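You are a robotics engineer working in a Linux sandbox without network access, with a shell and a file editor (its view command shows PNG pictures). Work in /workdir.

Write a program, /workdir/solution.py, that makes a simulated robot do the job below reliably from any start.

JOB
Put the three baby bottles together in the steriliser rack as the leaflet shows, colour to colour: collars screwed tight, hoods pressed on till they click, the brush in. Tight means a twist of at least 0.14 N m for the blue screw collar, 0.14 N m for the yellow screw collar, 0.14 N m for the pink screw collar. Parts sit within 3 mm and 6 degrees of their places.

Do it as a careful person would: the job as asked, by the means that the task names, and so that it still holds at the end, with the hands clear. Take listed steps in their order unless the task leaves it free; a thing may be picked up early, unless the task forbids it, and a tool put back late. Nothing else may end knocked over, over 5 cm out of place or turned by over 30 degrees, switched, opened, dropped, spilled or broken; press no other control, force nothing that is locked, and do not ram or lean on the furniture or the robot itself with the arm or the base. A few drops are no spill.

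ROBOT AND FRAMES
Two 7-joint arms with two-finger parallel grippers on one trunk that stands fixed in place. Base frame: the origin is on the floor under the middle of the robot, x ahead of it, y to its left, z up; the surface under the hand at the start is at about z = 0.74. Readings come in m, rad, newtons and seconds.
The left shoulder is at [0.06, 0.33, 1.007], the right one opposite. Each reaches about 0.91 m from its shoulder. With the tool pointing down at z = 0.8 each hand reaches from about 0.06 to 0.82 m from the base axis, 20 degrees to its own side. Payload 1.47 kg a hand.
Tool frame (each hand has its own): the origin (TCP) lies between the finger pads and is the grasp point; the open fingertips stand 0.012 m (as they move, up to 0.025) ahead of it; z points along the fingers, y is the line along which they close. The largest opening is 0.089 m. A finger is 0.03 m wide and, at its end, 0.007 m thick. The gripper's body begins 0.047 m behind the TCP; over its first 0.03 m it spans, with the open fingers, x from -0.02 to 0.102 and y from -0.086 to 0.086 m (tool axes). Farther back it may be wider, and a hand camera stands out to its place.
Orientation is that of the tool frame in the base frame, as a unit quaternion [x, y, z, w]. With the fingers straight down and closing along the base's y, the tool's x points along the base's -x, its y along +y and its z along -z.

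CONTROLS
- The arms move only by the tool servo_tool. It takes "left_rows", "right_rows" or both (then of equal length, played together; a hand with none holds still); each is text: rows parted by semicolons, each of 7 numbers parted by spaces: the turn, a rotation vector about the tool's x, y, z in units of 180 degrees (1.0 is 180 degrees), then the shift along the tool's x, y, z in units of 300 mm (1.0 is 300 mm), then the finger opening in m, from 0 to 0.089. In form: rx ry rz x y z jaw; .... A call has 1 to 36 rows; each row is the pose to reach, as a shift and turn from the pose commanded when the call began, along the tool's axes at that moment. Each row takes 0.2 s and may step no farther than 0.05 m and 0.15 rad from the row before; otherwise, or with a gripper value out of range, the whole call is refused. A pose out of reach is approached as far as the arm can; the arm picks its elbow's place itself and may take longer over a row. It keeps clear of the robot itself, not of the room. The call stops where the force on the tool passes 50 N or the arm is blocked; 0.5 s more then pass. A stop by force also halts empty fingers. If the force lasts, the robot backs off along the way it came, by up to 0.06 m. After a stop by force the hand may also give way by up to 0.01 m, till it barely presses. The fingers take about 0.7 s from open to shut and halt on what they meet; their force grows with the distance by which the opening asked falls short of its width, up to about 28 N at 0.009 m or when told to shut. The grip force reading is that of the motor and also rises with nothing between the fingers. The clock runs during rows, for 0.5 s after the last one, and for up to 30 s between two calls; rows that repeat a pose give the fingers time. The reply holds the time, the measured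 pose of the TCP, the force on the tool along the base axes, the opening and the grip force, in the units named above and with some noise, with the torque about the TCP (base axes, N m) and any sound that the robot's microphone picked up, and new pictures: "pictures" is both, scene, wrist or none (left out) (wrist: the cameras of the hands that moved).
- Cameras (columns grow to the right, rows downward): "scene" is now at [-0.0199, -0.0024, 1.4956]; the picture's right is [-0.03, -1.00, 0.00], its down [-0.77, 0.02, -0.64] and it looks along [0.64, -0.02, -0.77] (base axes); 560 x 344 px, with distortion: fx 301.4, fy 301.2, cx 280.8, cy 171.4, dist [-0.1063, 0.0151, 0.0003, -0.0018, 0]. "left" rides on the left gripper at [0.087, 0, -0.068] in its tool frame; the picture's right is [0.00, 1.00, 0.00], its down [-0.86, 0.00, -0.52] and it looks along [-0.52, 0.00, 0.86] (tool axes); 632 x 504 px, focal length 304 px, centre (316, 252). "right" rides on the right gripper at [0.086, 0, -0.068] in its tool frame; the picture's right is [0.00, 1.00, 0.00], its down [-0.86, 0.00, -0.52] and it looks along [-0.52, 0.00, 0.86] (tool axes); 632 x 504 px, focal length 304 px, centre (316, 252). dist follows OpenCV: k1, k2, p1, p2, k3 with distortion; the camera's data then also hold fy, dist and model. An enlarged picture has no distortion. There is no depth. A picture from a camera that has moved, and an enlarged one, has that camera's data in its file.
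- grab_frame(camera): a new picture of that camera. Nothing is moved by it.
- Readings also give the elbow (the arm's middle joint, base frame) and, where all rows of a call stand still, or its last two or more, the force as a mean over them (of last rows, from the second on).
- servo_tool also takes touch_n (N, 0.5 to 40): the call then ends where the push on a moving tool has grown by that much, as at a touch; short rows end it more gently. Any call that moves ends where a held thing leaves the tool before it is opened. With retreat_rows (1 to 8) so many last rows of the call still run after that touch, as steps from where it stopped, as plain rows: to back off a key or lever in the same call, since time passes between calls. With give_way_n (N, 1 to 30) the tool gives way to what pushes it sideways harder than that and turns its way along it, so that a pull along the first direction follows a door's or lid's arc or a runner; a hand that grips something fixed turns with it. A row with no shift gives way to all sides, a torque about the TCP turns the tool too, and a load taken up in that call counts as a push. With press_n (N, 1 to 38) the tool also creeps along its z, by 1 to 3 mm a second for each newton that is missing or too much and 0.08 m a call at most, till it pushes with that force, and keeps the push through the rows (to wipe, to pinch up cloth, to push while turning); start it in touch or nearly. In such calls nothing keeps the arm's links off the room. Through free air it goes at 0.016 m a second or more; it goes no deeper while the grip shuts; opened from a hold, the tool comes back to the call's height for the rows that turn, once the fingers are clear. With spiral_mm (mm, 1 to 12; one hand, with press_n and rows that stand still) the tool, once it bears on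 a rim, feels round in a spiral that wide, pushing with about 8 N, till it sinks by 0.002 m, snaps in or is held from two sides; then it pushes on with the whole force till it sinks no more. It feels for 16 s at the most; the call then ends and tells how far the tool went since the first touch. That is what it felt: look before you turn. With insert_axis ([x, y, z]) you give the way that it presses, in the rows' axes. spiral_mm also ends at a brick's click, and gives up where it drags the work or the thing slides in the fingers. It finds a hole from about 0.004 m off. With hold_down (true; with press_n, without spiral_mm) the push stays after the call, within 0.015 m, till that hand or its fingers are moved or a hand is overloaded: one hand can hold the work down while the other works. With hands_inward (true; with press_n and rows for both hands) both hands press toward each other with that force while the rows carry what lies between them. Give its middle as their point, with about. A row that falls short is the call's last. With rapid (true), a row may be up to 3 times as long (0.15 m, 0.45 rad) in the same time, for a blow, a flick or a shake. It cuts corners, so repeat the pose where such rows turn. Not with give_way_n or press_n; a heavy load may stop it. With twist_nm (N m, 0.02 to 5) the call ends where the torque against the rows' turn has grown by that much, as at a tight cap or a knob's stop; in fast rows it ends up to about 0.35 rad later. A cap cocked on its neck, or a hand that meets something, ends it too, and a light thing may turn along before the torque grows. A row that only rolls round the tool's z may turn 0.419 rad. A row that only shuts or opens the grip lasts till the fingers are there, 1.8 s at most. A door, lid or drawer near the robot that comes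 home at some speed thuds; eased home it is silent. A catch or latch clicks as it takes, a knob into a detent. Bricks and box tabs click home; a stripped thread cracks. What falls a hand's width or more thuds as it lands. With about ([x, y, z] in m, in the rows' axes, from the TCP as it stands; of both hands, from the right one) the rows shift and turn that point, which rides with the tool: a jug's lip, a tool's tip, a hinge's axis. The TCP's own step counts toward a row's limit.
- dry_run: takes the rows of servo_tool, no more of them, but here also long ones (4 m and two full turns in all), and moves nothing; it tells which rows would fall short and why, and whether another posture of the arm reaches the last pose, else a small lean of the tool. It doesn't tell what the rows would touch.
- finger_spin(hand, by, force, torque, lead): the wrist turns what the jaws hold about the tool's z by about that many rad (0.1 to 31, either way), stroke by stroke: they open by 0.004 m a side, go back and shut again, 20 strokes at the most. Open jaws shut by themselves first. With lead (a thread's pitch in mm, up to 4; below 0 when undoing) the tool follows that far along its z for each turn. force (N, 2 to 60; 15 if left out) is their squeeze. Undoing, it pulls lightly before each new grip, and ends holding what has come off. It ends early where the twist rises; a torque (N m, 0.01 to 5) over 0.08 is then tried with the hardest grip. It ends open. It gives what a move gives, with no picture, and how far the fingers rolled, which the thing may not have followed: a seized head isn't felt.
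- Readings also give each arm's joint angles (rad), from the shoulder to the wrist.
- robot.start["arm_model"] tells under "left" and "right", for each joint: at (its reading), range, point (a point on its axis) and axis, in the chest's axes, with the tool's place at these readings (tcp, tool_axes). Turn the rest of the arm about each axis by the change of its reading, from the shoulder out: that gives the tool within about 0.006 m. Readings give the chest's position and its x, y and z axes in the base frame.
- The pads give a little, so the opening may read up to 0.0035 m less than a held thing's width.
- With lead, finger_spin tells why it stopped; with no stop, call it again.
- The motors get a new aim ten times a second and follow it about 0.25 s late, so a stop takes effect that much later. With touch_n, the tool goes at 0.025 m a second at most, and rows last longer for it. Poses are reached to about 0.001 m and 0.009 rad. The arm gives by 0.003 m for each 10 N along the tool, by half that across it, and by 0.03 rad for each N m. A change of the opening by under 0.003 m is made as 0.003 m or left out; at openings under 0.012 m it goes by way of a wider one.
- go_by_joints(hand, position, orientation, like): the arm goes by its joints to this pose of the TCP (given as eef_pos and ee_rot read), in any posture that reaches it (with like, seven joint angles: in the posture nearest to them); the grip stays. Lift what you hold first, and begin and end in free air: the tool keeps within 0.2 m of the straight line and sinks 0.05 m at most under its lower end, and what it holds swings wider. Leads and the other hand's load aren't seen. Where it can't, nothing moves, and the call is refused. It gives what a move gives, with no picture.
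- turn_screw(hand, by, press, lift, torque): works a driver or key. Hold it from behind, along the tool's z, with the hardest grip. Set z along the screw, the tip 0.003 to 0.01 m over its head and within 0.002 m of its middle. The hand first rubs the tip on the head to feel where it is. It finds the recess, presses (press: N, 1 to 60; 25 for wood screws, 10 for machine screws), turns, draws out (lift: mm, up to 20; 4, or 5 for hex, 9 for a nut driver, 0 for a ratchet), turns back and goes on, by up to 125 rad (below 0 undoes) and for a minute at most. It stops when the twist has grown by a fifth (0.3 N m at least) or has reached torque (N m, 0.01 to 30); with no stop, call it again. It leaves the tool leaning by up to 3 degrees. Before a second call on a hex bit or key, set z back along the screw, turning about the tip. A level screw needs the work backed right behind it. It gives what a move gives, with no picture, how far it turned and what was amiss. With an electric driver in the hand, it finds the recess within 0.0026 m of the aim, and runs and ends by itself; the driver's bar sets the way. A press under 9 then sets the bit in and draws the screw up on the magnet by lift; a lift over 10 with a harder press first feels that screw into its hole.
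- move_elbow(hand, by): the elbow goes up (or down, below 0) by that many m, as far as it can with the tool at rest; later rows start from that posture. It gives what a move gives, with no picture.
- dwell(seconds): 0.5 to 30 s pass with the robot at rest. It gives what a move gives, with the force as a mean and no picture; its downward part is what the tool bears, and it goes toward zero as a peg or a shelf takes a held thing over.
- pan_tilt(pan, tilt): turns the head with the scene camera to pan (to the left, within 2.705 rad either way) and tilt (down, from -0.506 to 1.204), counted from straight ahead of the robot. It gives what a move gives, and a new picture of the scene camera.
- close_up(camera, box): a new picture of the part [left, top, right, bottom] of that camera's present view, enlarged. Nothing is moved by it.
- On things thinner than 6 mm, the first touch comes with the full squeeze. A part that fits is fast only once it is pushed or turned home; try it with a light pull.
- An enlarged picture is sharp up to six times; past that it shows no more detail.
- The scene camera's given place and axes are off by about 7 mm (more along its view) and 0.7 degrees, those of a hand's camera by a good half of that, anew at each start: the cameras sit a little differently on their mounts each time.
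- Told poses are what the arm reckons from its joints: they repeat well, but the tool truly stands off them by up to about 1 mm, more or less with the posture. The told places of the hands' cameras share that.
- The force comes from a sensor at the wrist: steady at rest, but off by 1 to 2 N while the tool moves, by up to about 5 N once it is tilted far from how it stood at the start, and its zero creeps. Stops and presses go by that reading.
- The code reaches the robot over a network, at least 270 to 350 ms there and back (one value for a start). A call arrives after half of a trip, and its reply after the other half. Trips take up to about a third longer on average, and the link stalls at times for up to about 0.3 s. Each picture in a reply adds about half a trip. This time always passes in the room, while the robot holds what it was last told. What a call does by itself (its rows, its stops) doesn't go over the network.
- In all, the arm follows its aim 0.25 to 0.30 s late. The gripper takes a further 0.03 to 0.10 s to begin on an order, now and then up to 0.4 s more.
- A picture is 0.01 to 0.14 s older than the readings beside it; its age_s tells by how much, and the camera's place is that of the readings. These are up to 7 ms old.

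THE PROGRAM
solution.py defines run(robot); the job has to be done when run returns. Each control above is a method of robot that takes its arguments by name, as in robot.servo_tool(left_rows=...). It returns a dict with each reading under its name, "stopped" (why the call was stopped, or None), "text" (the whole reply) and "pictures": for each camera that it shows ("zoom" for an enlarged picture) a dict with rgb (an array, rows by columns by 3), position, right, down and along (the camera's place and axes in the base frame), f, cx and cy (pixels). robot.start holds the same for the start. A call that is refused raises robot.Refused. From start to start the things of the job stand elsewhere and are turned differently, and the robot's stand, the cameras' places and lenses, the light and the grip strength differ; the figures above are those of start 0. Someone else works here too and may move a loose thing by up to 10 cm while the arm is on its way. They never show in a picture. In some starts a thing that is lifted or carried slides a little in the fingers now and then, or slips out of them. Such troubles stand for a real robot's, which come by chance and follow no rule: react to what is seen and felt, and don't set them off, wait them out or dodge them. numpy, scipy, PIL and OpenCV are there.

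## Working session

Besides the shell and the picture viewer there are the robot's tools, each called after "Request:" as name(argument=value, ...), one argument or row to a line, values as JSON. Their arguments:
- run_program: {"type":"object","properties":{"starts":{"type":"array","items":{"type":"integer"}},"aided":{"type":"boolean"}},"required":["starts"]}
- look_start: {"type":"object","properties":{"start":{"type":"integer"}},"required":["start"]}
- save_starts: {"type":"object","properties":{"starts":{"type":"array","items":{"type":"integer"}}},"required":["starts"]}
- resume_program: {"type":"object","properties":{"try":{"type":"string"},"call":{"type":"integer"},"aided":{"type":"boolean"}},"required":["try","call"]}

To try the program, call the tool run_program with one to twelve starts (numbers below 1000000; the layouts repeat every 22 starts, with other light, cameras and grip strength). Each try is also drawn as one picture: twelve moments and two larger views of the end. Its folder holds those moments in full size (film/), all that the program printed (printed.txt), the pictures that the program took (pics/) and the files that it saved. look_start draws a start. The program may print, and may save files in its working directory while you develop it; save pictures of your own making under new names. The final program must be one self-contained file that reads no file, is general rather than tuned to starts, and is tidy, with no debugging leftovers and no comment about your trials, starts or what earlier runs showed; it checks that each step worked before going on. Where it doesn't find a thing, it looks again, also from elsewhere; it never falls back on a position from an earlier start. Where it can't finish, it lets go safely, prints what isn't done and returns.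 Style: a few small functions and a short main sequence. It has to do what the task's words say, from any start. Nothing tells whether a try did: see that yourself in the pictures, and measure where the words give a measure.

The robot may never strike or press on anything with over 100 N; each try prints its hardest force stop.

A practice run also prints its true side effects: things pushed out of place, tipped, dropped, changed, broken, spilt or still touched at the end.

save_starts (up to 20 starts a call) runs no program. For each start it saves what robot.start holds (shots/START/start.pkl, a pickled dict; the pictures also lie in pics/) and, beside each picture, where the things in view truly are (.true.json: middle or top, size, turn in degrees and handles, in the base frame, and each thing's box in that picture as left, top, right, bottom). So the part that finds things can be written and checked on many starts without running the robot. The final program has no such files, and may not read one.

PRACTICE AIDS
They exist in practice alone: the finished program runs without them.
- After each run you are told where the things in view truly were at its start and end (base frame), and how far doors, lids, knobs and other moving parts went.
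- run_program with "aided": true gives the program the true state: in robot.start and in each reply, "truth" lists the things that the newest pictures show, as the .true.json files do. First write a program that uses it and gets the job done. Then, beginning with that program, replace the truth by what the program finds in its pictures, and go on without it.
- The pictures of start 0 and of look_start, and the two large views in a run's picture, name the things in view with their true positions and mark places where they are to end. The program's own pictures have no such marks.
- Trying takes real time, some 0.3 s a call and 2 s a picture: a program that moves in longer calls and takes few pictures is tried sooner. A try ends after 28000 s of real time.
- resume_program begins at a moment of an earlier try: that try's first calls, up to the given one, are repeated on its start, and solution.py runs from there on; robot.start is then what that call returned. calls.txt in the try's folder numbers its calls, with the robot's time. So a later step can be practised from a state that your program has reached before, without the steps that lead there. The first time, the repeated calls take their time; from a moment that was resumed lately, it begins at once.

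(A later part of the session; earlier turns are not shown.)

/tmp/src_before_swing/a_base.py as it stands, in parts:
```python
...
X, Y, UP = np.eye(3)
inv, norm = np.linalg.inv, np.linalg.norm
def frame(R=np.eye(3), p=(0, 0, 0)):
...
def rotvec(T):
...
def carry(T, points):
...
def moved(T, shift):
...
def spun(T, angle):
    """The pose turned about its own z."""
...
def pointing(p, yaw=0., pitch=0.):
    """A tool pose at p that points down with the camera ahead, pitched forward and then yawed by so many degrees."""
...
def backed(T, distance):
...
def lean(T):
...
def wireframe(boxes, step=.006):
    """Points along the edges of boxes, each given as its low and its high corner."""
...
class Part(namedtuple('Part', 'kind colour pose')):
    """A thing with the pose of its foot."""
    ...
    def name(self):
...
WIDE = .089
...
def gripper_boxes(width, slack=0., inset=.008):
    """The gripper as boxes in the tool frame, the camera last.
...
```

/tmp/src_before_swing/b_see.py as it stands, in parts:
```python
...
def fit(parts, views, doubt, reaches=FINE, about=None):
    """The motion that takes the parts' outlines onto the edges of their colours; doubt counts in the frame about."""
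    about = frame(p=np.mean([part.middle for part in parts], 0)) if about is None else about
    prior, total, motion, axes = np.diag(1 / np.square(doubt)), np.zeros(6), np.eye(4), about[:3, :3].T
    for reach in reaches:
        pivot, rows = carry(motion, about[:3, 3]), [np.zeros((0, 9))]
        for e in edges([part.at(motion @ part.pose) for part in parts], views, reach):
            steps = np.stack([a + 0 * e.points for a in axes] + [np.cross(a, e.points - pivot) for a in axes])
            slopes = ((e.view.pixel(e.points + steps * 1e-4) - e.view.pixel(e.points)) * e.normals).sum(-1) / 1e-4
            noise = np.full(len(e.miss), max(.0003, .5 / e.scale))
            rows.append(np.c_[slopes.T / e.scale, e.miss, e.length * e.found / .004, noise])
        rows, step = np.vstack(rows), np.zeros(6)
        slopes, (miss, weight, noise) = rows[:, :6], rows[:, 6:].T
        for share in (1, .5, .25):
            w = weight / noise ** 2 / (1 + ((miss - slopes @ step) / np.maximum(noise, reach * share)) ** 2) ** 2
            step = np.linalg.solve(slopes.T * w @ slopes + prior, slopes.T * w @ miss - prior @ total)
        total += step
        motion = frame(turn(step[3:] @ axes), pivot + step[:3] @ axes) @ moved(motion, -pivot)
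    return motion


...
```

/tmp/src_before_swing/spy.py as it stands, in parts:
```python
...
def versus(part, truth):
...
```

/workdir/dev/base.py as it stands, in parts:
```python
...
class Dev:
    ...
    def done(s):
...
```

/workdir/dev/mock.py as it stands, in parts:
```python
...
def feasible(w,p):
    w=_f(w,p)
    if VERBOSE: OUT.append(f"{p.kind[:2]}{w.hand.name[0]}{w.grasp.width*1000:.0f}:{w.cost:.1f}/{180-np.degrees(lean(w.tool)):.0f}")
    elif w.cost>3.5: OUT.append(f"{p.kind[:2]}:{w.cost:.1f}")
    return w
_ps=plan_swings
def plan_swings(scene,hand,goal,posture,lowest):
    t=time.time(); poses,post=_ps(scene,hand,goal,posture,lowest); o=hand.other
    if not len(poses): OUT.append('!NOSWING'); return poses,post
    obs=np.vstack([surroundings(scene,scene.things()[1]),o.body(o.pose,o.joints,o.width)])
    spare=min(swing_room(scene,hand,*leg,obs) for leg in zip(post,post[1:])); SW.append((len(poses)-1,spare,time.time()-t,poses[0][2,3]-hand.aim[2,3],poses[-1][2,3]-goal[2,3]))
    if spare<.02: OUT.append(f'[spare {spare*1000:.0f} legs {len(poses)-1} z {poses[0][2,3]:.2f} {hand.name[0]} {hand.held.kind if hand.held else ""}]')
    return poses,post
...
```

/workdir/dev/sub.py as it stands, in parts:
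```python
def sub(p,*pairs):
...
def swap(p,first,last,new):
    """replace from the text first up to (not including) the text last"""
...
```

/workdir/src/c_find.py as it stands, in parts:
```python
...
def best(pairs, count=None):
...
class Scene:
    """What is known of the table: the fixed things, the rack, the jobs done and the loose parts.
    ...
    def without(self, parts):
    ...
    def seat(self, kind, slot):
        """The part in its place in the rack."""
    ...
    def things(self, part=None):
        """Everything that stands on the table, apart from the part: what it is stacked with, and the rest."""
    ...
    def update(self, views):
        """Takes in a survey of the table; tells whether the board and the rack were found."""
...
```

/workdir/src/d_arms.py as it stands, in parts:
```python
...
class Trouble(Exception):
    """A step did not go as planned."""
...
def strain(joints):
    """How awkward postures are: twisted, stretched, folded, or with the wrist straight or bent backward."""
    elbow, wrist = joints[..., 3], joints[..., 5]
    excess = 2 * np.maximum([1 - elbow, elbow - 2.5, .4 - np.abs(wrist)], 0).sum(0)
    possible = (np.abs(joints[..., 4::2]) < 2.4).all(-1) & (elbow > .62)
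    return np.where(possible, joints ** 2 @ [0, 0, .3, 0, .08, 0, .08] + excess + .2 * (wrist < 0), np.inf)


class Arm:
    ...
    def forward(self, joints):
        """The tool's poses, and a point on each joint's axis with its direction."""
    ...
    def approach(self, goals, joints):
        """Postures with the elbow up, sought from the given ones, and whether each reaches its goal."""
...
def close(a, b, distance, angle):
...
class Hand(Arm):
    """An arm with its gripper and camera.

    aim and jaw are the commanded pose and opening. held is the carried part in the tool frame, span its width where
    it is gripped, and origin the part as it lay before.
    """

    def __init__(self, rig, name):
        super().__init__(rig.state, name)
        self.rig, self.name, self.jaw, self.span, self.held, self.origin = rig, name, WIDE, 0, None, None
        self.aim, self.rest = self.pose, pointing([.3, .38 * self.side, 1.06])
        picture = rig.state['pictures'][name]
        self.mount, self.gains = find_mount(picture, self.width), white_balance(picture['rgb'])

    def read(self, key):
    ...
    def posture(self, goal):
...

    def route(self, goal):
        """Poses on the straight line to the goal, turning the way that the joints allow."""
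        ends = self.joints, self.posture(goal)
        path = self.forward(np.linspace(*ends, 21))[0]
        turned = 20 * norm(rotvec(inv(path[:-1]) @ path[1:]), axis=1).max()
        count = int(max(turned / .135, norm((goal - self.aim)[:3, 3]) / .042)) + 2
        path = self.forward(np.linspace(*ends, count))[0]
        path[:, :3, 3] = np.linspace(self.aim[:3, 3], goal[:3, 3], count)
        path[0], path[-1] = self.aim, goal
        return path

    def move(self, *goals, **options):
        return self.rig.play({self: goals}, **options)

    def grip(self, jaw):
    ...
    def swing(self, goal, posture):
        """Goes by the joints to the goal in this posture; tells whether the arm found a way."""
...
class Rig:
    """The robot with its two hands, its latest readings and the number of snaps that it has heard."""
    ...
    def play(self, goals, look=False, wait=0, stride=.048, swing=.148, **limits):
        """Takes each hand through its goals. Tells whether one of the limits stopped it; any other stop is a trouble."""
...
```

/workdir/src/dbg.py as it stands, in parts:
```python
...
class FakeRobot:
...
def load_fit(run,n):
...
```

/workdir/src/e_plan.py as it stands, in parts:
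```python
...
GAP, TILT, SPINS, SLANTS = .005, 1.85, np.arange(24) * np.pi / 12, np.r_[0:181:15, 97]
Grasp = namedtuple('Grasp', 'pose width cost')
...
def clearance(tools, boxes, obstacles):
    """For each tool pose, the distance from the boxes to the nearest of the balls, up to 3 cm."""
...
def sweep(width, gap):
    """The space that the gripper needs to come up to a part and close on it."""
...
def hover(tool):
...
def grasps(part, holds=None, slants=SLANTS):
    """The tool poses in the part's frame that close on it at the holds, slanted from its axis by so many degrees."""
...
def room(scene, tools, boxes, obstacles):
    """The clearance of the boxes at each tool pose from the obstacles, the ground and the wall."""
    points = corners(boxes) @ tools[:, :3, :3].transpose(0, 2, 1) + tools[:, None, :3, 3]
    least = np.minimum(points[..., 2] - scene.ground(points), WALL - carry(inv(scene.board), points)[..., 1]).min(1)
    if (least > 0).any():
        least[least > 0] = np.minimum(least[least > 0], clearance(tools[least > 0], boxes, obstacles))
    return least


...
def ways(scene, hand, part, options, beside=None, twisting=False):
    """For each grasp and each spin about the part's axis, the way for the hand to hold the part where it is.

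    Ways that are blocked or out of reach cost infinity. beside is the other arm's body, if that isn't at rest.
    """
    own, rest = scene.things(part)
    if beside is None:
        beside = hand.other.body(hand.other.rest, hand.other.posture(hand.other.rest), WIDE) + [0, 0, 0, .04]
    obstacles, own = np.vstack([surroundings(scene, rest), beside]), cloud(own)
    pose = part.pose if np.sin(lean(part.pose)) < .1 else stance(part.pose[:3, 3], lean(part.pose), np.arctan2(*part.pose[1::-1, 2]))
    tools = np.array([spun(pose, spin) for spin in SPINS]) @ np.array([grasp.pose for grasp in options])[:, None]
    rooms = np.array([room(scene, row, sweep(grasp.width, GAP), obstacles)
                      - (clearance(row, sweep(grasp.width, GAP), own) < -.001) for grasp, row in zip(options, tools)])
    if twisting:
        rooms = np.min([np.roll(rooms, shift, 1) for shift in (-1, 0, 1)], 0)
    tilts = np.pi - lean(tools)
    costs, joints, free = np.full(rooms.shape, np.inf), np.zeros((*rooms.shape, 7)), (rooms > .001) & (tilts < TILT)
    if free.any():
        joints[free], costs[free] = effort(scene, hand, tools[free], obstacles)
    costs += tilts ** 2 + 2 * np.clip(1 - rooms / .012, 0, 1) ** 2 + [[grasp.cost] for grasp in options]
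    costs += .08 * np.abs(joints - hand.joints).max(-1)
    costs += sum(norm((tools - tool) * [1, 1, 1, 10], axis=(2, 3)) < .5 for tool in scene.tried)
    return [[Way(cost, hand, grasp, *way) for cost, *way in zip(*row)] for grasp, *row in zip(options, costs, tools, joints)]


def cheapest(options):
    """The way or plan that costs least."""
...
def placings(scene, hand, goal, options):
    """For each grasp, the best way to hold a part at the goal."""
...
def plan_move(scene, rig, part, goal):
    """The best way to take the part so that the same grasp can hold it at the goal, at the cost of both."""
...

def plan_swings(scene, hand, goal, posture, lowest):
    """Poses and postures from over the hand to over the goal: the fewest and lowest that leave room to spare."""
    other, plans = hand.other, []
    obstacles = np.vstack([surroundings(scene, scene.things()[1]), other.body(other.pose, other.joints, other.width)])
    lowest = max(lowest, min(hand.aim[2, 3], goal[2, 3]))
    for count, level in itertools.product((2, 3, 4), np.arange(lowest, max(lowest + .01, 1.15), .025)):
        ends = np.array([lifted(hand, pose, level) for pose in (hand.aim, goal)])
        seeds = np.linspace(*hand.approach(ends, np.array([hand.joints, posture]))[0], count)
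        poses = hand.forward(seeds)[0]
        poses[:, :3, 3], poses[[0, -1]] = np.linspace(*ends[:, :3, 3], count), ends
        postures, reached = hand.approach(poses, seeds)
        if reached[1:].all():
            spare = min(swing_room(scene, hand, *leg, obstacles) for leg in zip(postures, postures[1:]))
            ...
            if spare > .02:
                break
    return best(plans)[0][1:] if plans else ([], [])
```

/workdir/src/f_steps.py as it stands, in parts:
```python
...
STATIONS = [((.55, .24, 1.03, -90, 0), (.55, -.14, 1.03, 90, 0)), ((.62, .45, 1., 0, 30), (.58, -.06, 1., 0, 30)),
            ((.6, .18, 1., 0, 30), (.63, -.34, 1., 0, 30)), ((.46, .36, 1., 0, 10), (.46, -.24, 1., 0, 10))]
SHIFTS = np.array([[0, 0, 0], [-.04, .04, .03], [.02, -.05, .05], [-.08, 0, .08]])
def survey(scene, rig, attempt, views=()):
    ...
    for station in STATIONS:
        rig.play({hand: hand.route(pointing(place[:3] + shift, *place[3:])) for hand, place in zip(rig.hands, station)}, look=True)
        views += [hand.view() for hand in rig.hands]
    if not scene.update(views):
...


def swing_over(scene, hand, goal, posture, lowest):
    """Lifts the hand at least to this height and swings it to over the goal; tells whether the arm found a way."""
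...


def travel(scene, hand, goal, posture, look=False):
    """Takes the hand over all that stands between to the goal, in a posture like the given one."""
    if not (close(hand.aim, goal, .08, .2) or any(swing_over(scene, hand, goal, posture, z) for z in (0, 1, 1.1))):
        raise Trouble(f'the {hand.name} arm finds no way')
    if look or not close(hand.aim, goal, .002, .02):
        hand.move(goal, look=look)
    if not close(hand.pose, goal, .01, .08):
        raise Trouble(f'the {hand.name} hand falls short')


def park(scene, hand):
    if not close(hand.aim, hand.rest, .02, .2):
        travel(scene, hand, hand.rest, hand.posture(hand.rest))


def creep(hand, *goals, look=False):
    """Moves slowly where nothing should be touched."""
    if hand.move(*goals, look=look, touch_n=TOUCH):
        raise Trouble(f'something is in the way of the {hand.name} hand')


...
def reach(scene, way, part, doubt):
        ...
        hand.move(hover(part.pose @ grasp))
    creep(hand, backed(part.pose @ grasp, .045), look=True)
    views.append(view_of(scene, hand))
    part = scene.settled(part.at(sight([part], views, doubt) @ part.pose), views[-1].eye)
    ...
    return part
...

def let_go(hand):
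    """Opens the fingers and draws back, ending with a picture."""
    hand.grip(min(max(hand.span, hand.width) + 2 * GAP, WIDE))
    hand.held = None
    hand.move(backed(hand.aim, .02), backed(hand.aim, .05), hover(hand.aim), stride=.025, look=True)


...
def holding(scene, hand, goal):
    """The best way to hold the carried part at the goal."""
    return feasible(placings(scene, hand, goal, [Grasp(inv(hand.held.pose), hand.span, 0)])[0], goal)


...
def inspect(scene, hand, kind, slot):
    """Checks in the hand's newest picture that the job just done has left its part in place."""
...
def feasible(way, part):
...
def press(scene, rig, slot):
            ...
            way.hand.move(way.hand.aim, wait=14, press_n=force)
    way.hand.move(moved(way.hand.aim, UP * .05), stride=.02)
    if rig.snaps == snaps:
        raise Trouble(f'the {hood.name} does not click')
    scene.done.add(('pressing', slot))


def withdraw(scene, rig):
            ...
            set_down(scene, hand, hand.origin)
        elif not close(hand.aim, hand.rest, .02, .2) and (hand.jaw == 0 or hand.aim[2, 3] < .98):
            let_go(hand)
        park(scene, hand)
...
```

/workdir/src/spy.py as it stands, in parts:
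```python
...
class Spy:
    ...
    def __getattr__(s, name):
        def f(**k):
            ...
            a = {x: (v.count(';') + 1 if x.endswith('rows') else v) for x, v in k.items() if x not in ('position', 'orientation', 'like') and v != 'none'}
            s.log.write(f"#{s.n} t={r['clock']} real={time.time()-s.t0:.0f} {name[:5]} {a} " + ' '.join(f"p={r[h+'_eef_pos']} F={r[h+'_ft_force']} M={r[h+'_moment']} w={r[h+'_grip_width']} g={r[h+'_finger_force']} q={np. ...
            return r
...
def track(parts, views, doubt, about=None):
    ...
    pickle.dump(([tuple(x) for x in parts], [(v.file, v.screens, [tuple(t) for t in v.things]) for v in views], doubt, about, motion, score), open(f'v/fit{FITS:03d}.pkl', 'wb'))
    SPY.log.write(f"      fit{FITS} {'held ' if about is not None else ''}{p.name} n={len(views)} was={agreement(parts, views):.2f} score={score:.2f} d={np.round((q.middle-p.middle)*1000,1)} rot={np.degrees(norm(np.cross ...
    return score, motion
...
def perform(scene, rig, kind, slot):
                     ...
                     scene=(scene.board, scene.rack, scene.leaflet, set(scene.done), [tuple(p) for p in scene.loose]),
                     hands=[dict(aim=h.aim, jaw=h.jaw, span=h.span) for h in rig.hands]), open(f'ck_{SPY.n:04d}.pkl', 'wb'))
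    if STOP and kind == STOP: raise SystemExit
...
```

```bash
cd /workdir; awk '/^#20 /{p=1} /^#146 /{p=0} p' runs/042_start35/trace.txt | grep -v "^#\|REFUSED\|File\|~~\|\^\^" | grep "way \|fit.*\(pink bottle\|vent\)\|pink bottle\|==\|survey" | cut -c1-150
```

```text
    == bottle yellow #20 t=80.4 real=102
      way left cost=0.1 w=0.055 slant=15 tilt=15 p=[0.5407 0.0034 0.8394] q=[ 0.61  0.38 -0.01  2.03 -0.04  0.48  0.11]
    == bottle pink #36 t=128.3 real=137
      way right cost=1.7 w=0.055 slant=105 tilt=15 p=[ 0.825  -0.2993  0.7787] q=[ 0.04  1.13 -0.    0.91 -0.01  0.84  0.04]
      fit35 pink bottle n=1 was=0.21 score=0.92 d=[ 0.9 -1.1 -0.6] rot=1.8 err=[-1.5 -0.2  0.6] tilt 91.7/90
      fit36 pink bottle n=2 was=0.83 score=0.85 d=[0.4 0.1 0.4] rot=1.7 err=[-1.2 -0.1  1.1] tilt 90.0/90
      fit37 held pink bottle n=1 was=0.69 score=0.79 d=[-0.   0.5 -0.1] rot=0.6 err=[-1.7  0.1 -0.3] tilt 90.6/90
      fit38 held pink bottle n=1 was=0.69 score=0.79 d=[-0.   0.5 -0.1] rot=0.6 err=[-1.7  0.1 -0.3] tilt 90.6/90
      fit39 held pink bottle n=1 was=0.14 score=0.79 d=[2.5 0.9 6.3] rot=10.8 err=[-1.7  0.1 -0.3] tilt 90.6/90
      fit40 held pink bottle n=1 was=0.02 score=0.79 d=[-1.2  0.1 -6.9] rot=12.0 err=[-1.7  0.1 -0.3] tilt 90.6/90
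      way right cost=0.7 w=0.055 slant=106 tilt=16 p=[ 0.6524 -0.3451  0.7885] q=[-0.24  0.74  0.17  1.52  0.14  1.05 -2.28]
    TROUBLE the pink bottle had to be moved first
    survey #56 rack [0.5427 0.0037 0.76  ] 14 loose; 2 done
      pink bottle [ 0.6322 -0.3161  0.782 ] tilt 90
    == bottle blue #56 t=188.1 real=185
      way right cost=0.0 w=0.055 slant=0 tilt=0 p=[0.5423 0.0985 0.8386] q=[ 0.72  0.72  0.    1.38  0.    1.03 -0.06]
    == bottle pink #71 t=234.4 real=223
      fit61 pink bottle n=1 was=0.67 score=0.89 d=[ 0.1 -1.  -0.4] rot=0.2 err=[ 0.3 -1.1  1.6] tilt 89.8/90
      fit62 pink bottle n=2 was=0.76 score=0.89 d=[ 0.2 -0.3 -1.5] rot=0.8 err=[ 0.5 -1.4  0.1] tilt 90.5/90
    TROUBLE the fingers cannot get at the pink bottle
    survey #83 rack [0.5422 0.004  0.76  ] 13 loose; 3 done
      pink bottle [ 0.6321 -0.3168  0.7817] tilt 90
    == bottle pink #83 t=273.8 real=250
      fit67 pink bottle n=1 was=0.88 score=0.88 d=[0.1 0.  0.2] rot=0.4 err=[ 0.2 -0.8  1.9] tilt 89.7/90
      fit68 pink bottle n=2 was=0.81 score=0.92 d=[ 0.4 -1.  -2. ] rot=1.3 err=[ 0.6 -1.8 -0.1] tilt 90.9/90
    TROUBLE the fingers cannot get at the pink bottle
    survey #95 rack [0.5424 0.0039 0.76  ] 13 loose; 3 done
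      pink bottle [ 0.632 -0.317  0.781] tilt 90
    == bottle pink #95 t=317.0 real=280
      fit73 pink bottle n=1 was=0.70 score=0.89 d=[-0.9  0.1 -0. ] rot=0.8 err=[-0.9 -1.   0.9] tilt 89.6/90
      fit74 pink bottle n=2 was=0.82 score=0.87 d=[ 0.3 -0.3  0. ] rot=0.3 err=[-0.6 -1.2  1. ] tilt 89.9/90
      fit75 held pink bottle n=1 was=0.24 score=0.92 d=[ 2.8 -5.6 -0.6] rot=0.6 err=[-0.5 -1.2 -0.2] tilt 90.4/90
      fit76 held pink bottle n=1 was=0.24 score=0.92 d=[ 2.8 -5.6 -0.6] rot=0.6 err=[-0.5 -1.2 -0.2] tilt 90.4/90
      fit77 held pink bottle n=1 was=0.00 score=0.92 d=[ 6.3 -8.3 10.5] rot=11.8 err=[-0.6 -1.1 -0.1] tilt 90.2/90
      fit78 held pink bottle n=1 was=0.12 score=0.92 d=[  0.4  -4.9 -12.2] rot=10.8 err=[-0.5 -1.1 -0.2] tilt 90.4/90
      way left cost=1.5 w=0.040 slant=60 tilt=60 p=[ 0.5271 -0.0945  0.8801] q=[ 1.02  0.53 -0.03  1.84 -1.4   0.96 -0.91]
      fit79 held pink bottle n=1 was=0.90 score=0.91 d=[ 0.3  0.1 -0.2] rot=0.0 err=[-1.  -0.1 -1.5] tilt 0.1/1
      fit80 held pink bottle n=1 was=0.90 score=0.91 d=[ 0.3  0.1 -0.2] rot=0.1 err=[-1.  -0.1 -1.5] tilt 0.1/1
      fit81 held pink bottle n=1 was=0.12 score=0.91 d=[-11.8  -2.7  -4.7] rot=11.4 err=[-1.  -0.1 -1.5] tilt 0.1/1
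      fit82 held pink bottle n=1 was=0.04 score=0.91 d=[13.1  3.   1.7] rot=11.2 err=[-1.  -0.1 -1.6] tilt 0.1/1
      fit84 held pink bottle n=1 was=0.88 score=0.88 d=[ 0.  0. -0.] rot=0.1 err=[-0.8 -0.6 -1.6] tilt 0.1/1
      fit85 held pink bottle n=1 was=0.88 score=0.88 d=[ 0.1  0.  -0. ] rot=0.1 err=[-0.8 -0.6 -1.6] tilt 0.0/1
      fit86 held pink bottle n=1 was=0.12 score=0.88 d=[-12.1  -2.8  -4.5] rot=11.4 err=[-0.8 -0.6 -1.6] tilt 0.1/1
      fit87 held pink bottle n=1 was=0.05 score=0.88 d=[12.8  3.   1.9] rot=11.3 err=[-0.8 -0.6 -1.7] tilt 0.0/1
      fit89 pink bottle n=1 was=0.73 score=0.83 d=[ 1.1 -0.2 -0.8] rot=0.2 err=[-0.7 -0.1 -0.8] tilt 0.2/0
      fit90 pink bottle n=1 was=0.73 score=0.83 d=[ 1.1 -0.1 -0.9] rot=0.2 err=[-0.6 -0.1 -0.9] tilt 0.2/0
    == vent yellow #111 t=366.8 real=311
      fit91 vent n=1 was=0.67 score=0.79 d=[1.3 0.1 1.1] rot=0.2 err=[-0.2 -0.2  1.5] tilt 74.2/74
      fit92 vent n=2 was=0.76 score=0.81 d=[-1.  -0.1 -1.7] rot=0.8 err=[-1.2 -0.3 -0.3] tilt 74.9/74
      fit93 held vent n=1 was=0.46 score=0.76 d=[-2.7 -0.5 -3.1] rot=0.8 err=[-4.3 -0.5 -2.9] tilt 74.0/74
      fit94 held vent n=1 was=0.46 score=0.76 d=[-2.7 -0.5 -3.1] rot=0.8 err=[-4.3 -0.5 -2.9] tilt 74.0/74
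      fit95 held vent n=1 was=0.02 score=0.76 d=[ 1.8 -0.5 -8. ] rot=12.1 err=[-4.3 -0.5 -2.8] tilt 74.1/74
      fit96 held vent n=1 was=0.12 score=0.69 d=[-8.9 -0.4 -1.4] rot=6.6 err=[-5.1 -0.4 -5.2] tilt 70.0/74
      way left cost=2.2 w=0.040 slant=74 tilt=74 p=[0.5217 0.0064 0.8832] q=[ 0.97  0.69  0.01  2.26  0.91 -1.18 -0.16]
      way left cost=0.7 w=0.040 slant=74 tilt=21 p=[0.6577 0.1826 0.7927] q=[ 0.1   0.69  0.04  1.61  0.46  0.87 -0.3 ]
      fit97 pink bottle n=4 was=0.79 score=0.78 d=[ 0.3 -0.3  1. ] rot=0.3 err=[-0.4 -0.9  1. ] tilt 0.3/0
      fit98 pink bottle n=4 was=0.79 score=0.81 d=[ 0.3 -0.3  1.1] rot=0.3 err=[-0.5 -0.9  1.1] tilt 0.3/0
    survey #132 rack [0.5426 0.0034 0.76  ] 12 loose; 4 done
    == vent pink #132 t=430.9 real=361
      fit103 vent n=1 was=0.54 score=0.73 d=[ 0.4 -0.2  2.1] rot=0.7 err=[-1.  -0.4  2.1] tilt 75.0/74
      fit104 vent n=2 was=0.60 score=0.65 d=[ 0.8 -0.4 -0.8] rot=1.0 err=[-0.1 -0.8  1.4] tilt 74.1/74
      fit105 pink bottle n=4 was=0.74 score=0.81 d=[-0.3 -0.6  2.4] rot=0.4 err=[-0.7 -1.4  2.4] tilt 0.4/0
      fit106 pink bottle n=4 was=0.74 score=0.80 d=[-0.3 -0.6  2.5] rot=0.5 err=[-0.7 -1.4  2.5] tilt 0.5/0
    survey #145 rack [0.5431 0.0032 0.76  ] 12 loose; 4 done
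    == vent blue #145 t=480.9 real=395
```

```bash
cd /workdir; cat >> src/dbg.py <<'E'
def load_ck(run,n):
    c=pickle.load(open(f'/workdir/runs/{run}/ck_{n:04d}.pkl','rb')); sc=Scene(); sc.board,sc.rack,sc.leaflet,sc.done,L=c['scene']; sc.loose=[Part(*p) for p in L]
    class R: start=c['start']
    rig=Rig(R); rig.state=dict(rig.state)
    for h,d in zip(rig.hands,c['hands']):
        h.rest[1,3]=np.clip(sc.board[1,3]+.41*h.side,-.52,.52); h.__dict__.update(d); rig.state[h.name+'_joint angles']=h.posture(h.aim)
        rig.state[h.name+'_eef_pos']=h.aim[:3,3]; rig.state[h.name+'_ee_rot']=Rotation.from_matrix(h.aim[:3,:3]).as_quat()
    return sc,rig
E
src/py <<'E'
sc,rig=load_ck('042_start35',71)
part=[p for p in sc.loose if p.name=='pink bottle'][0]; seat=sc.seat('bottle','pink')
w=plan_move(sc,rig,part,seat); print(w.cost,w.hand.name,w.joints,w.tool[:3,3],180-np.degrees(lean(w.tool)))
h=w.hand; print(h.approach(hover(w.tool)[None],w.joints[None]))
print(plan_swings(sc,h,hover(w.tool),w.joints,0)[1])
E
grep "^7[1-5]\|^ *7[1-5] " runs/042_start35/calls.txt | cut -c1-400
```

```text
2.322827327722905 right [ 0.4717  0.5543 -0.227   1.9868 -1.083   0.7368  2.2211] [ 0.6219 -0.298   0.7869] 44.65933991447838
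(array([[ 0.433 ,  0.3154, -0.0289,  2.0237, -0.9833,  0.9817,  2.1091]]), array([ True]))
[[ 0.7222  0.6307  0.0001  1.1942  0.0038  1.309  -0.0668]
 [ 0.4163  0.2715 -0.005   2.0123 -0.9591  1.0207  2.0613]]
71 234.4 s servo_tool
72 239.3 s go_by_joints
73 241.0 s servo_tool
74 246.6 s servo_tool
75 248.7 s servo_tool
```

```bash
cd /workdir; src/py <<'E'
sc,rig=load_ck('042_start41',408)
part=sc.loose[0]; seat=sc.seat('hood','blue')
w=plan_move(sc,rig,part,seat); print(w.cost,w.hand.name,w.joints,w.tool[:3,3],180-np.degrees(lean(w.tool)),180-np.degrees(lean(w.grasp.pose)))
s2=sc.without([part]); p=placings(s2,w.hand,seat,[w.grasp])[0]; print(p.cost,p.joints,p.tool[:3,3])
why(s2,w.hand,seat,[w.grasp]+[g for g in grasps(part,None,[45,60,70,75,80,85,90]) if g.pose[2,0]>0])
P,V,doubt,about,motion,score=load_fit('042_start41',313); held=inv(V[0].tool)@motion@P[0].pose; print(held, inv(w.grasp.pose))
why(s2,w.hand,seat,[Grasp(inv(frame(Rotation.from_matrix(held[:3,:3]).as_matrix(),held[:3,3])),.049,0)])
E
```

```text
2.382530287515503 left [ 0.2524  0.5413 -0.1377  1.8884 -0.3472  0.6377  1.4765] [0.6378 0.2973 0.7902] 16.89021583330225 74.99999999999999
1.9915553819978193 [-0.1448  0.4343  0.0265  2.0613  1.3138  1.4223  0.651 ] [0.5428 0.1608 0.9018]
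l 49 h18   75 bot rxxxxxxxxxxxrroho999o9or
l 49 h24   45 top 9xxx31xrrxxxrrr9999999j9
l 49 h21   60 top oxxxxxxxxxxxoorh9ooo999o
l 49 h19   70 top 9xxxxxxxxxxxroohoo9oo9oo
l 49 h18   75 top 9xxxxxxxxxxxrrohoh99o9o9
l 49 h17   80 top 9xxxxxxxxxxxrrrh9h999999
l 49 h16   85 top 9xxxxxxxxxxxrrrhrra9999A
l 49 h15   90 top 9xxxxxxxxxxxrrrhrraa999A
l 49 h31   45 top 9426776rrrrrrrr9999999j9
l 49 h27   60 top 92xxxxxxxxxrrrrh99999999
l 49 h25   70 top 92xxxxxxxxxrrrrh99999999
l 49 h23   75 top 92xxxxxxxxxrrrrh9h999999
l 49 h22   80 top 92xxxxxxxxxrrrrh9r999999
l 49 h20   85 top 92xxxxxxxxxrrrrh9r99999A
l 49 h19   90 top 92xxxxxxxxxrrrrh9raa999A
[[ 0.101  -0.1554 -0.9827  0.014 ]
 [-0.7732 -0.5142  0.0018 -0.0001]
 [-0.5444  0.8181 -0.1854  0.015 ]
 [ 0.      0.      0.      1.    ]] [[-0.2588 -0.     -0.9659  0.0145]
 [-0.      1.     -0.      0.    ]
 [ 0.9659  0.     -0.2588  0.0167]
 [ 0.      0.      0.      1.    ]]
l 49 h17   79 bot xxxooooo9ooooorooxxxxxxx
```

```bash
cd /workdir; cat dev/sub.py; python3 - <<'E'
exec(open('/workdir/dev/sub.py').read())
sub('b_see.py',"""    for reach in reaches:
        pivot, rows""","""    if len(parts) == 1:  # a round part's spin about its own axis does not show, so it is left as it is
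        prior[3:, 3:] += np.outer(*[axes @ parts[0].pose[:3, 2]] * 2) * 1e9
    for reach in reaches:
        pivot, rows""")
sub('d_arms.py',"+ .2 * (wrist < 0)","+ .8 * (wrist < 0)")
swap('d_arms.py',"    def route(self, goal):","    def move(self",'''    def route(self, goal, posture):
        """The poses that the tool passes as the joints turn evenly to the posture for the goal."""
        path = self.forward(np.linspace(self.joints, posture, 21))[0]
        legs = inv(path[:-1]) @ path[1:]
        count = int(20 * max(norm(rotvec(legs), axis=1).max() / .135, norm(legs[:, :3, 3], axis=1).max() / .042)) + 2
        return np.array([*self.forward(np.linspace(self.joints, posture, count))[0][1:-1], goal])

''')
E
sed -n '/def route/,/def arrive/p' src/d_arms.py
```

```text
def sub(p,*pairs):
    p='/workdir/src/'+p; s=open(p).read()
    for a,b in zip(pairs[::2],pairs[1::2]):
        assert s.count(a)==1,(p,a,s.count(a)); s=s.replace(a,b)
    open(p,'w').write(s)
def swap(p,first,last,new):
    """replace from the text first up to (not including) the text last"""
    p='/workdir/src/'+p; s=open(p).read(); assert s.count(first)==1,(first,s.count(first)); a=s.index(first); b=s.index(last,a+1) if last else len(s)
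    open(p,'w').write(s[:a]+new+s[b:])
    def route(self, goal, posture):
        """The poses that the tool passes as the joints turn evenly to the posture for the goal."""
        path = self.forward(np.linspace(self.joints, posture, 21))[0]
        legs = inv(path[:-1]) @ path[1:]
        count = int(20 * max(norm(rotvec(legs), axis=1).max() / .135, norm(legs[:, :3, 3], axis=1).max() / .042)) + 2
        return np.array([*self.forward(np.linspace(self.joints, posture, count))[0][1:-1], goal])

    def move(self, *goals, **options):
        return self.rig.play({self: goals}, **options)

    def grip(self, jaw):
        self.jaw = jaw
        self.move(self.aim)

    def swing(self, goal, posture):
        """Goes by the joints to the goal in this posture; tells whether the arm found a way."""
        try:
            self.rig.call('go_by_joints', hand=self.name, position=goal[:3, 3].tolist(), like=posture.tolist(),
                          orientation=Rotation.from_matrix(goal[:3, :3]).as_quat().tolist())
        except self.rig.robot.Refused:
            return False
        if stopped := self.arrive(goal):
            raise Trouble(stopped)
        return True

    def arrive(self, goal):
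```

```bash
cd /workdir; python3 - <<'E'
exec(open('/workdir/dev/sub.py').read())
swap('d_arms.py',"    def route(self, goal, posture):","    def move(self",'''    def route(self, start, end, goal):
        """The poses that the tool passes on its way to the goal as the joints turn evenly from start to end."""
        path = self.forward(np.linspace(start, end, 21))[0]
        legs = inv(path[:-1]) @ path[1:]
        count = int(20 * max(norm(rotvec(legs), axis=1).max() / .135, norm(legs[:, :3, 3], axis=1).max() / .042)) + 2
        return [*self.forward(np.linspace(start, end, count))[0][1:-1], goal]

''')
sub('d_arms.py',"""    aim and jaw are the commanded pose and opening. held is the carried part in the tool frame, span its width where
    it is gripped, and origin the part as it lay before.
""","""    aim and jaw are the commanded pose and opening, and engaged tells whether the fingers are down among the things.
    held is the carried part in the tool frame, span its width where it is gripped, and origin the part as it lay before.
""","""        self.aim, self.rest = self.pose, pointing([.3, .38 * self.side, 1.06])
""","""        self.aim, self.rest, self.engaged = self.pose, pointing([.3, .38 * self.side, 1.06]), False
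""")
sub('e_plan.py',"def plan_swings(scene, hand, goal, posture, lowest):","def plan_swings(scene, hand, goal, posture):",
"    lowest = max(lowest, min(hand.aim[2, 3], goal[2, 3]))\n","    lowest = min(hand.aim[2, 3], goal[2, 3])\n",
"""    return best(plans)[0][1:] if plans else ([], [])""","""    if not plans:
        raise Trouble(f'the {hand.name} arm finds no way')
    return best(plans)[0][1:]""",
"""    rooms = np.array([room(scene, row, sweep(grasp.width, GAP), obstacles)
                      - (clearance(row, sweep(grasp.width, GAP), own) < -.001) for grasp, row in zip(options, tools)])
""","""    rooms = np.array([np.minimum(room(scene, row, boxes, obstacles), 3 * clearance(row, boxes, own) + .006)
                      for row, boxes in zip(tools, (sweep(grasp.width, GAP) for grasp in options))])
""",
"""    costs, joints, free = np.full(rooms.shape, np.inf), np.zeros((*rooms.shape, 7)), (rooms > .001) & (tilts < TILT)
""","""    costs, joints = np.full(rooms.shape, np.inf), np.zeros((*rooms.shape, 7))
    free = (rooms > (-.003 if hand.held else .001)) & (tilts < TILT)
""","""    if (least > 0).any():
        least[least > 0] = np.minimum(least[least > 0], clearance(tools[least > 0], boxes, obstacles))
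""","""    if (above := least > -.005).any():
        least[above] = np.minimum(least[above], clearance(tools[above], boxes, obstacles))
""")
swap('f_steps.py',"def swing_over(","def park(",'''def travel(scene, hand, goal, posture, look=False):
    """Takes the hand over all that stands between to the goal, in a posture like the given one.

    Where the arm will not go by its joints, as with some loads, the tool is led along the same path.
    """
    if not close(hand.aim, goal, .08, .2):
        poses, postures = plan_swings(scene, hand, goal, posture)
        if not close(hand.aim, poses[0], .001, .01):
            hand.move(poses[0])
        by_joints = True
        for start, end, pose in zip(postures, postures[1:], poses[1:]):
            if not (by_joints := by_joints and hand.swing(pose, end)):
                hand.move(*hand.route(start, end, pose))
    if look or not close(hand.aim, goal, .002, .02):
        hand.move(goal, look=look)
    if not close(hand.pose, goal, .01, .08):
        raise Trouble(f'the {hand.name} hand falls short')


''')
sub('f_steps.py',"""            ((.6, .18, 1., 0, 30), (.63, -.34, 1., 0, 30)), ((.46, .36, 1., 0, 10), (.46, -.24, 1., 0, 10))]""",
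"""            ((.6, .18, 1., 0, 30), (.63, -.34, 1., 0, 30)), ((.56, .08, 1.07, 0, 5), (.55, -.36, 1.03, 0, 10)),
            ((.46, .36, 1., 0, 10), (.46, -.24, 1., 0, 10))]""",
"""        rig.play({hand: hand.route(pointing(place[:3] + shift, *place[3:])) for hand, place in zip(rig.hands, station)}, look=True)
""","""        goals = {hand: pointing(place[:3] + shift, *place[3:]) for hand, place in zip(rig.hands, station)}
        rig.play({hand: hand.route(hand.joints, hand.posture(goal), goal) for hand, goal in goals.items()}, look=True)
""","""    creep(hand, backed(part.pose @ grasp, .045), look=True)
""","""    hand.engaged = True
    creep(hand, backed(part.pose @ grasp, .045), look=True)
""",
"""def let_go(hand):
    \"\"\"Opens the fingers and draws back, ending with a picture.\"\"\"
    hand.grip(min(max(hand.span, hand.width) + 2 * GAP, WIDE))
    hand.held = None
    hand.move(backed(hand.aim, .02), backed(hand.aim, .05), hover(hand.aim), stride=.025, look=True)
""","""def draw_back(hand):
    \"\"\"Takes the fingers out along their length and up, ending with a picture.\"\"\"
    hand.held, hand.engaged = None, False
    hand.move(backed(hand.aim, .02), backed(hand.aim, .05), hover(hand.aim), stride=.025, look=True)


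def let_go(hand):
    hand.grip(min(max(hand.span, hand.width) + 2 * GAP, WIDE))
    draw_back(hand)
""","""    way.hand.move(moved(way.hand.aim, UP * .05), stride=.02)
    if rig.snaps == snaps:
        raise Trouble(f'the {hood.name} does not click')
    scene.done.add(('pressing', slot))
""","""    draw_back(way.hand)
    if rig.snaps == snaps:
        raise Trouble(f'the {hood.name} does not click')
    scene.done.add(('pressing', slot))
    inspect(scene, way.hand, 'pressing', slot)
""","""        elif not close(hand.aim, hand.rest, .02, .2) and (hand.jaw == 0 or hand.aim[2, 3] < .98):
""","""        elif hand.engaged:
""")
sub('spy.py',"{versus(q, views[-1].truth)}","{versus(q, views[-1].truth) if views else ''}",
"""            s.log.write(f"#{s.n} t=""","""            if 'like' in k and np.abs(np.subtract(k['like'], r[k['hand'] + '_joint angles'])).max() > .5: extra += f" OFFPOSTURE like={np.round(k['like'], 2).tolist()}"
            s.log.write(f"#{s.n} t=""","hands=[dict(aim=h.aim, jaw=h.jaw, span=h.span)","hands=[dict(aim=h.aim, jaw=h.jaw, span=h.span, engaged=h.engaged)")
s=open('/workdir/dev/mock.py').read().replace("def plan_swings(scene,hand,goal,posture,lowest):","def plan_swings(scene,hand,goal,posture):").replace("_ps(scene,hand,goal,posture,lowest)","_ps(scene,hand,goal,posture)")
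s=s.replace("OUT.append(f\"{p.kind[:2]}{w.hand.name[0]}{w.grasp.width*1000:.0f}:{w.cost:.1f}/{180-np.degrees(lean(w.tool)):.0f}\")","OUT.append(f\"{p.kind[:2]}{w.hand.name[0]}{w.grasp.width*1000:.0f}:{w.cost:.1f}/{180-np.degrees(lean(w.tool)):.0f}{'NEG' if w.joints[5]<0 else ''}\")")
open('/workdir/dev/mock.py','w').write(s)
E
src/py <<'E'
for s in range(22):
    rig=Rig(FakeRobot(s)); out=[]
    for shift in SHIFTS[:1 if s else 4]:
      for q in ([h.joints for h in rig.hands],[h.posture(h.rest) for h in rig.hands]):
        zmin=9;dmin=9;bul=0
        for st in STATIONS:
            G=[pointing(p[:3]+shift,*p[3:]) for p in st]; E_=[h.posture(g) for h,g in zip(rig.hands,G)]
            P=[np.array(h.route(a,b,g)) for h,a,b,g in zip(rig.hands,q,E_,G)]; q=E_; n=max(map(len,P))
            zmin=min(zmin,*[p[:,2,3].min() for p in P]); P=[np.vstack([p]+[p[-1:]]*(n-len(p))) for p in P]
            W=wireframe(gripper_boxes(WIDE),.02)
            dmin=min(dmin,*[KDTree(carry(a,W)).query(carry(b,W))[0].min() for a,b in zip(*P)])
        out.append(f'{zmin:.3f}/{dmin:.3f}')
    print(s,*out,end=' | ')
E
```

```text
0 0.998/0.162 0.998/0.162 1.000/0.162 1.028/0.162 1.004/0.156 1.048/0.162 1.004/0.162 1.068/0.162 | 1 0.998/0.143 0.998/0.162 | 2 0.998/0.162 0.998/0.162 | 3 0.941/0.162 0.998/0.162 | 4 0.998/0.132 0.998/0.162 | 5 0.998/0.162 0.998/0.162 | 6 0.998/0.136 0.998/0.162 | 7 0.998/0.162 0.998/0.162 | 8 0.998/0.161 0.998/0.162 | 9 0.998/0.145 0.998/0.162 | 10 0.998/0.162 0.998/0.162 | 11 0.998/0.151 0.998/0.162 | 12 0.998/0.162 0.998/0.162 | 13 0.998/0.125 0.998/0.162 | 14 0.998/0.160 0.998/0.162 | 15 0.998/0.157 0.998/0.162 | 16 0.998/0.157 0.998/0.162 | 17 0.998/0.162 0.998/0.162 | 18 0.998/0.144 0.998/0.162 | 19 0.998/0.162 0.998/0.162 | 20 0.998/0.161 0.998/0.162 | 21 0.998/0.162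 0.998/0.162 | 
```

```bash
cd /workdir; python3 - <<'E'
exec(open('/workdir/dev/sub.py').read())
sub('d_arms.py',"""[0][1:-1], goal]

""","""[0][1:-1], goal]

    def beeline(self, goal):
        \"\"\"Poses on the straight line to the goal, turning the way that the joints allow.\"\"\"
        path = np.array(self.route(self.joints, self.posture(goal), goal))
        path[:, :3, 3] = np.linspace(self.aim[:3, 3], goal[:3, 3], len(path) + 1)[1:]
        return path

""")
sub('f_steps.py',"""        goals = {hand: pointing(place[:3] + shift, *place[3:]) for hand, place in zip(rig.hands, station)}
        rig.play({hand: hand.route(hand.joints, hand.posture(goal), goal) for hand, goal in goals.items()}, look=True)
""","""        goals = [pointing(place[:3] + shift, *place[3:]) for place in station]
        rig.play({hand: hand.beeline(goal) for hand, goal in zip(rig.hands, goals)}, look=True)
""")
E
((echo "SS=[0,1,2,3,5,10];VERBOSE=1"; cat dev/mock.py)|src/py > /tmp/m1.txt 2>&1 &
(echo "SS=[12,13,15,18,19,21];VERBOSE=1"; cat dev/mock.py)|src/py > /tmp/m2.txt 2>&1; wait); cat /tmp/m1.txt /tmp/m2.txt | cut -c1-900
```

```text
('vent', 'blue'): there is no way to handle the vent
Not done: nothing
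0 73s rows 1219 calls 339 swings 60 legs [56  4] t 6 lift 0.21 0.23 brr22:0.0/0 bol55:0.0/0 bor55:0.1/15 bor55:1.4/60 ver40:0.4/0 vel40:3.4/90 vel40:1.7/19 vel40:4.1/90NEG tel30:0.1/0 tel30:0.1/0 tel30:0.0/0 cor52:0.1/15 cor52:0.5/30 col52:0.0/0 col52:1.2/0 cor52:1.4/0 col52:1.2/0 hor49:0.0/0 hol49:0.1/0 hol49:0.0/0 hol0:0.0/0 hol0:0.0/0 hol0:0.1/0
Not done: nothing
1 71s rows 1086 calls 319 swings 57 legs [57] t 4 lift 0.13 0.11 brr22:0.2/15 bol55:0.0/0 bor55:0.1/15 bor55:0.1/15 ver40:0.4/0 vel40:1.9/60 vel40:1.9/60 tel30:0.0/0 tel30:0.9/45 tel30:3.2/97 cor52:0.3/15 cor52:0.0/0 col52:0.0/0 col52:1.2/0 cor52:1.4/0 col52:1.1/0 hor49:0.0/0 hol49:0.1/15 hol49:0.1/0 hol0:0.0/0 hol0:0.0/0 hol0:0.1/0
Not done: nothing
2 78s rows 1085 calls 321 swings 59 legs [57  2] t 4 lift 0.13 0.10 brr22:0.1/15 bol55:0.1/15 bor55:0.1/0 bor55:0.0/0 vel40:0.4/0 vel40:1.9/60 vel40:1.9/60 tel30:0.0/0 tel30:0.1/15 tel30:0.2/15 col52:0.0/0 cor52:0.1/15 col52:0.2/15 col52:1.3/0 cor52:1.4/0 col52:1.2/0 hor49:0.5/30 hol49:0.9/45 hol49:0.1/15 hol0:0.0/0 hor0:0.1/0 hol0:0.1/0
Not done: nothing
3 74s rows 1084 calls 317 swings 55 legs [54  1] t 4 lift 0.15 0.08 brr22:0.2/15 bol55:0.0/0 bor55:0.1/15 bor55:0.1/15 vel40:1.8/60 vel40:2.5/75 vel40:1.8/60 tel30:0.1/0 tel30:0.1/0 tel30:0.1/15 col52:0.0/0 cor52:0.0/0 cor52:0.6/30 !UNREACHED [0.5091 0.1831 1.0019] [ 1.1  1.2 -0.2  0.2 -0.4  1.8 -1.5] col52:1.2/0 cor52:1.4/0 col52:1.1/0 hol49:0.1/15 hol49:0.1/0 hol49:0.1/0 hol0:0.0/0 hol0:0.0/0 hol0:0.1/0
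Not done: nothing
5 75s rows 1084 calls 320 swings 58 legs [57  1] t 4 lift 0.13 0.10 brr22:0.1/15 bol55:0.1/15 bor55:0.2/15 bor55:0.0/0 ver40:1.7/60 vel40:2.3/60 vel40:1.6/45 tel30:0.0/0 tel30:0.2/15 tel30:0.5/30 cor52:0.2/15 col52:0.2/15 cor52:0.1/0 cor52:1.3/0 cor52:1.4/0 col52:1.2/0 hor49:0.1/0 hol49:0.1/15 hol49:0.0/0 hol0:0.0/0 hor0:0.1/0 hor0:0.0/0
('bottle', 'pink'): the pink bottle had to be moved first
Not done: nothing
10 104s rows 1216 calls 344 swings 63 legs [58  5] t 6 lift 0.15 0.15 brr22:0.1/15 bol55:0.0/0 bor55:4.8/33 bor55:1.9/30 bor55:0.1/15 bol55:1.4/60 vel40:1.3/45 ver40:1.7/60 ver40:2.6/75 tel30:0.1/0 tel30:0.1/15 tel30:0.4/30 cor52:0.1/0 cor52:0.0/0 col52:0.1/0 col52:1.2/0 cor52:1.4/0 col52:1.1/0 hor49:0.1/0 hol49:0.1/0 hol49:0.0/0 hol0:0.0/0 hol0:0.0/0 hol0:0.1/0
Not done: nothing
12 80s rows 1082 calls 320 swings 56 legs [54  2] t 4 lift 0.13 0.13 brr22:0.0/0 bor55:0.1/15 bor55:0.2/15 bor55:0.0/0 vel40:1.8/60 vel40:1.9/60 ver40:1.9/60 tel30:0.0/0 tel30:0.1/15 tel30:3.4/97 col52:0.1/0 cor52:0.4/30 cor52:0.1/0 cor52:1.3/0 cor52:1.4/0 col52:1.2/0 hor49:0.2/15 hol49:0.1/15 hol49:0.0/0 hol0:0.0/0 hor0:0.1/0 hor0:0.1/0
('bottle', 'pink'): the pink bottle had to be moved first
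('screwing', 'yellow'): the blue hood had to be moved first
Not done: nothing
13 88s rows 1346 calls 361 swings 65 legs [63  1  1] t 6 lift 0.18 0.11 brr22:0.1/15 bol55:0.1/15 bor55:1.7/15 bor55:1.0/16 bor55:0.0/0 bor55:0.9/45 vel40:2.5/75 vel40:2.8/75 [spare 15 legs 3 z 0.94 l ] vel17:1.8/60 tel30:0.1/0 tel30:0.2/0 tel30:1.3/60 cor52:0.0/0 col52:0.1/0 col52:0.1/15 hol49:1.3/23 hol49:0.1/0 cor52:1.4/0 col52:1.2/0 col52:1.2/0 hor49:0.1/0 hol49:0.2/0 hol49:0.0/0 hol0:0.0/0 hor0:0.1/0 hol0:0.1/0
('screwing', 'yellow'): the blue hood had to be moved first
Not done: nothing
15 79s rows 1202 calls 333 swings 58 legs [57  1] t 4 lift 0.13 0.08 brl22:0.1/15 bol55:0.0/0 bor55:0.1/15 bor55:0.1/15 vel40:1.2/45 vel40:1.4/45 vel40:2.5/75 tel30:0.1/0 tel30:0.2/15 tel30:0.2/15 cor52:0.1/15 col52:0.1/15 col52:0.1/15 hol49:1.4/20 hol49:0.3/15 cor52:1.4/0 col52:1.2/0 col52:1.2/0 hol49:0.2/15 hol49:0.1/0 hol49:0.1/0 hol0:0.0/0 hol0:0.0/0 hol0:0.0/0
Not done: nothing
18 72s rows 1092 calls 315 swings 53 legs [53] t 4 lift 0.20 0.13 brr22:0.1/15 bor55:2.8/75NEG bor55:0.0/0 bor55:0.1/15 vel40:1.7/60 vel40:1.9/60 vel40:1.8/60 tel30:0.1/0 tel30:0.1/0 tel30:0.2/0 col52:0.1/15 col52:0.1/0 col52:0.0/0 col52:1.2/0 cor52:1.4/0 col52:1.2/0 hor49:0.1/15 hol49:0.0/0 hol49:0.0/0 hol0:0.0/0 hol0:0.0/0 hol0:0.0/0
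('hood', 'blue'): the blue hood had to be moved first
Not done: nothing
19 78s rows 1227 calls 342 swings 59 legs [54  5] t 7 lift 0.18 0.13 brr22:0.1/15 bor55:0.2/15 bor55:0.1/15 bor55:0.1/15 vel40:1.8/60 vel40:3.2/75NEG vel40:2.3/60 tel30:0.0/0 tel30:0.1/0 [spare 14 legs 1 z 1.03 l ] tel30:0.1/15 cor52:0.1/0 cor52:0.1/0 col52:0.1/0 col52:1.2/0 cor52:1.4/0 col52:1.1/0 hor49:0.0/0 hol49:0.1/0 hol49:4.0/60NEG hol49:0.6/30 hol49:3.2/90 hol0:0.1/0 hol0:0.0/0 hol0:0.1/0
Not done: nothing
21 82s rows 1085 calls 321 swings 58 legs [57  1] t 4 lift 0.15 0.12 brr22:0.1/15 bol55:0.1/15 bor55:0.2/15 bor55:0.0/0 vel40:2.0/60 ver40:2.4/75 vel40:3.4/90 tel30:0.0/0 tel30:0.1/15 tel30:0.2/15 cor52:0.1/0 cor52:0.1/15 cor52:0.1/0 cor52:1.3/0 cor52:1.4/0 col52:1.2/0 hor49:0.1/0 hol49:0.1/15 hol49:0.1/15 hol0:0.0/0 hor0:0.1/0 hor0:0.0/0
```

```bash
cd /workdir; python3 - <<'E'
exec(open('/workdir/dev/sub.py').read())
sub('f_steps.py',"""    return feasible(placings(scene, hand, goal, [Grasp(inv(hand.held.pose), hand.span, 0)])[0], goal)
""","""    options = [Grasp(inv(spun(hand.held.pose, spin)), hand.span, 0) for spin in SPINS[:6] / 6]
    return feasible(cheapest(placings(scene, hand, goal, options)), goal)
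""")
E
src/build dev "MOST=8"; cat > sm <<'E'
#!/bin/bash
# sm RUNPREFIX : summary of the tries of a run
for d in runs/$1*; do echo "--- $d refused $(grep -c REFUSED $d/trace.txt) offposture $(grep -c OFFPOSTURE $d/trace.txt) OOR $(grep -c 'out of reach' $d/trace.txt)"; awk '/^#/{n=$1} /TROUBLE/{print n, $0}' $d/trace.txt | tr -s ' '; grep -v "^==\|^survey\|^('" $d/printed.txt | tail -3; done
E
chmod +x sm
```

```text
1564 lines
```

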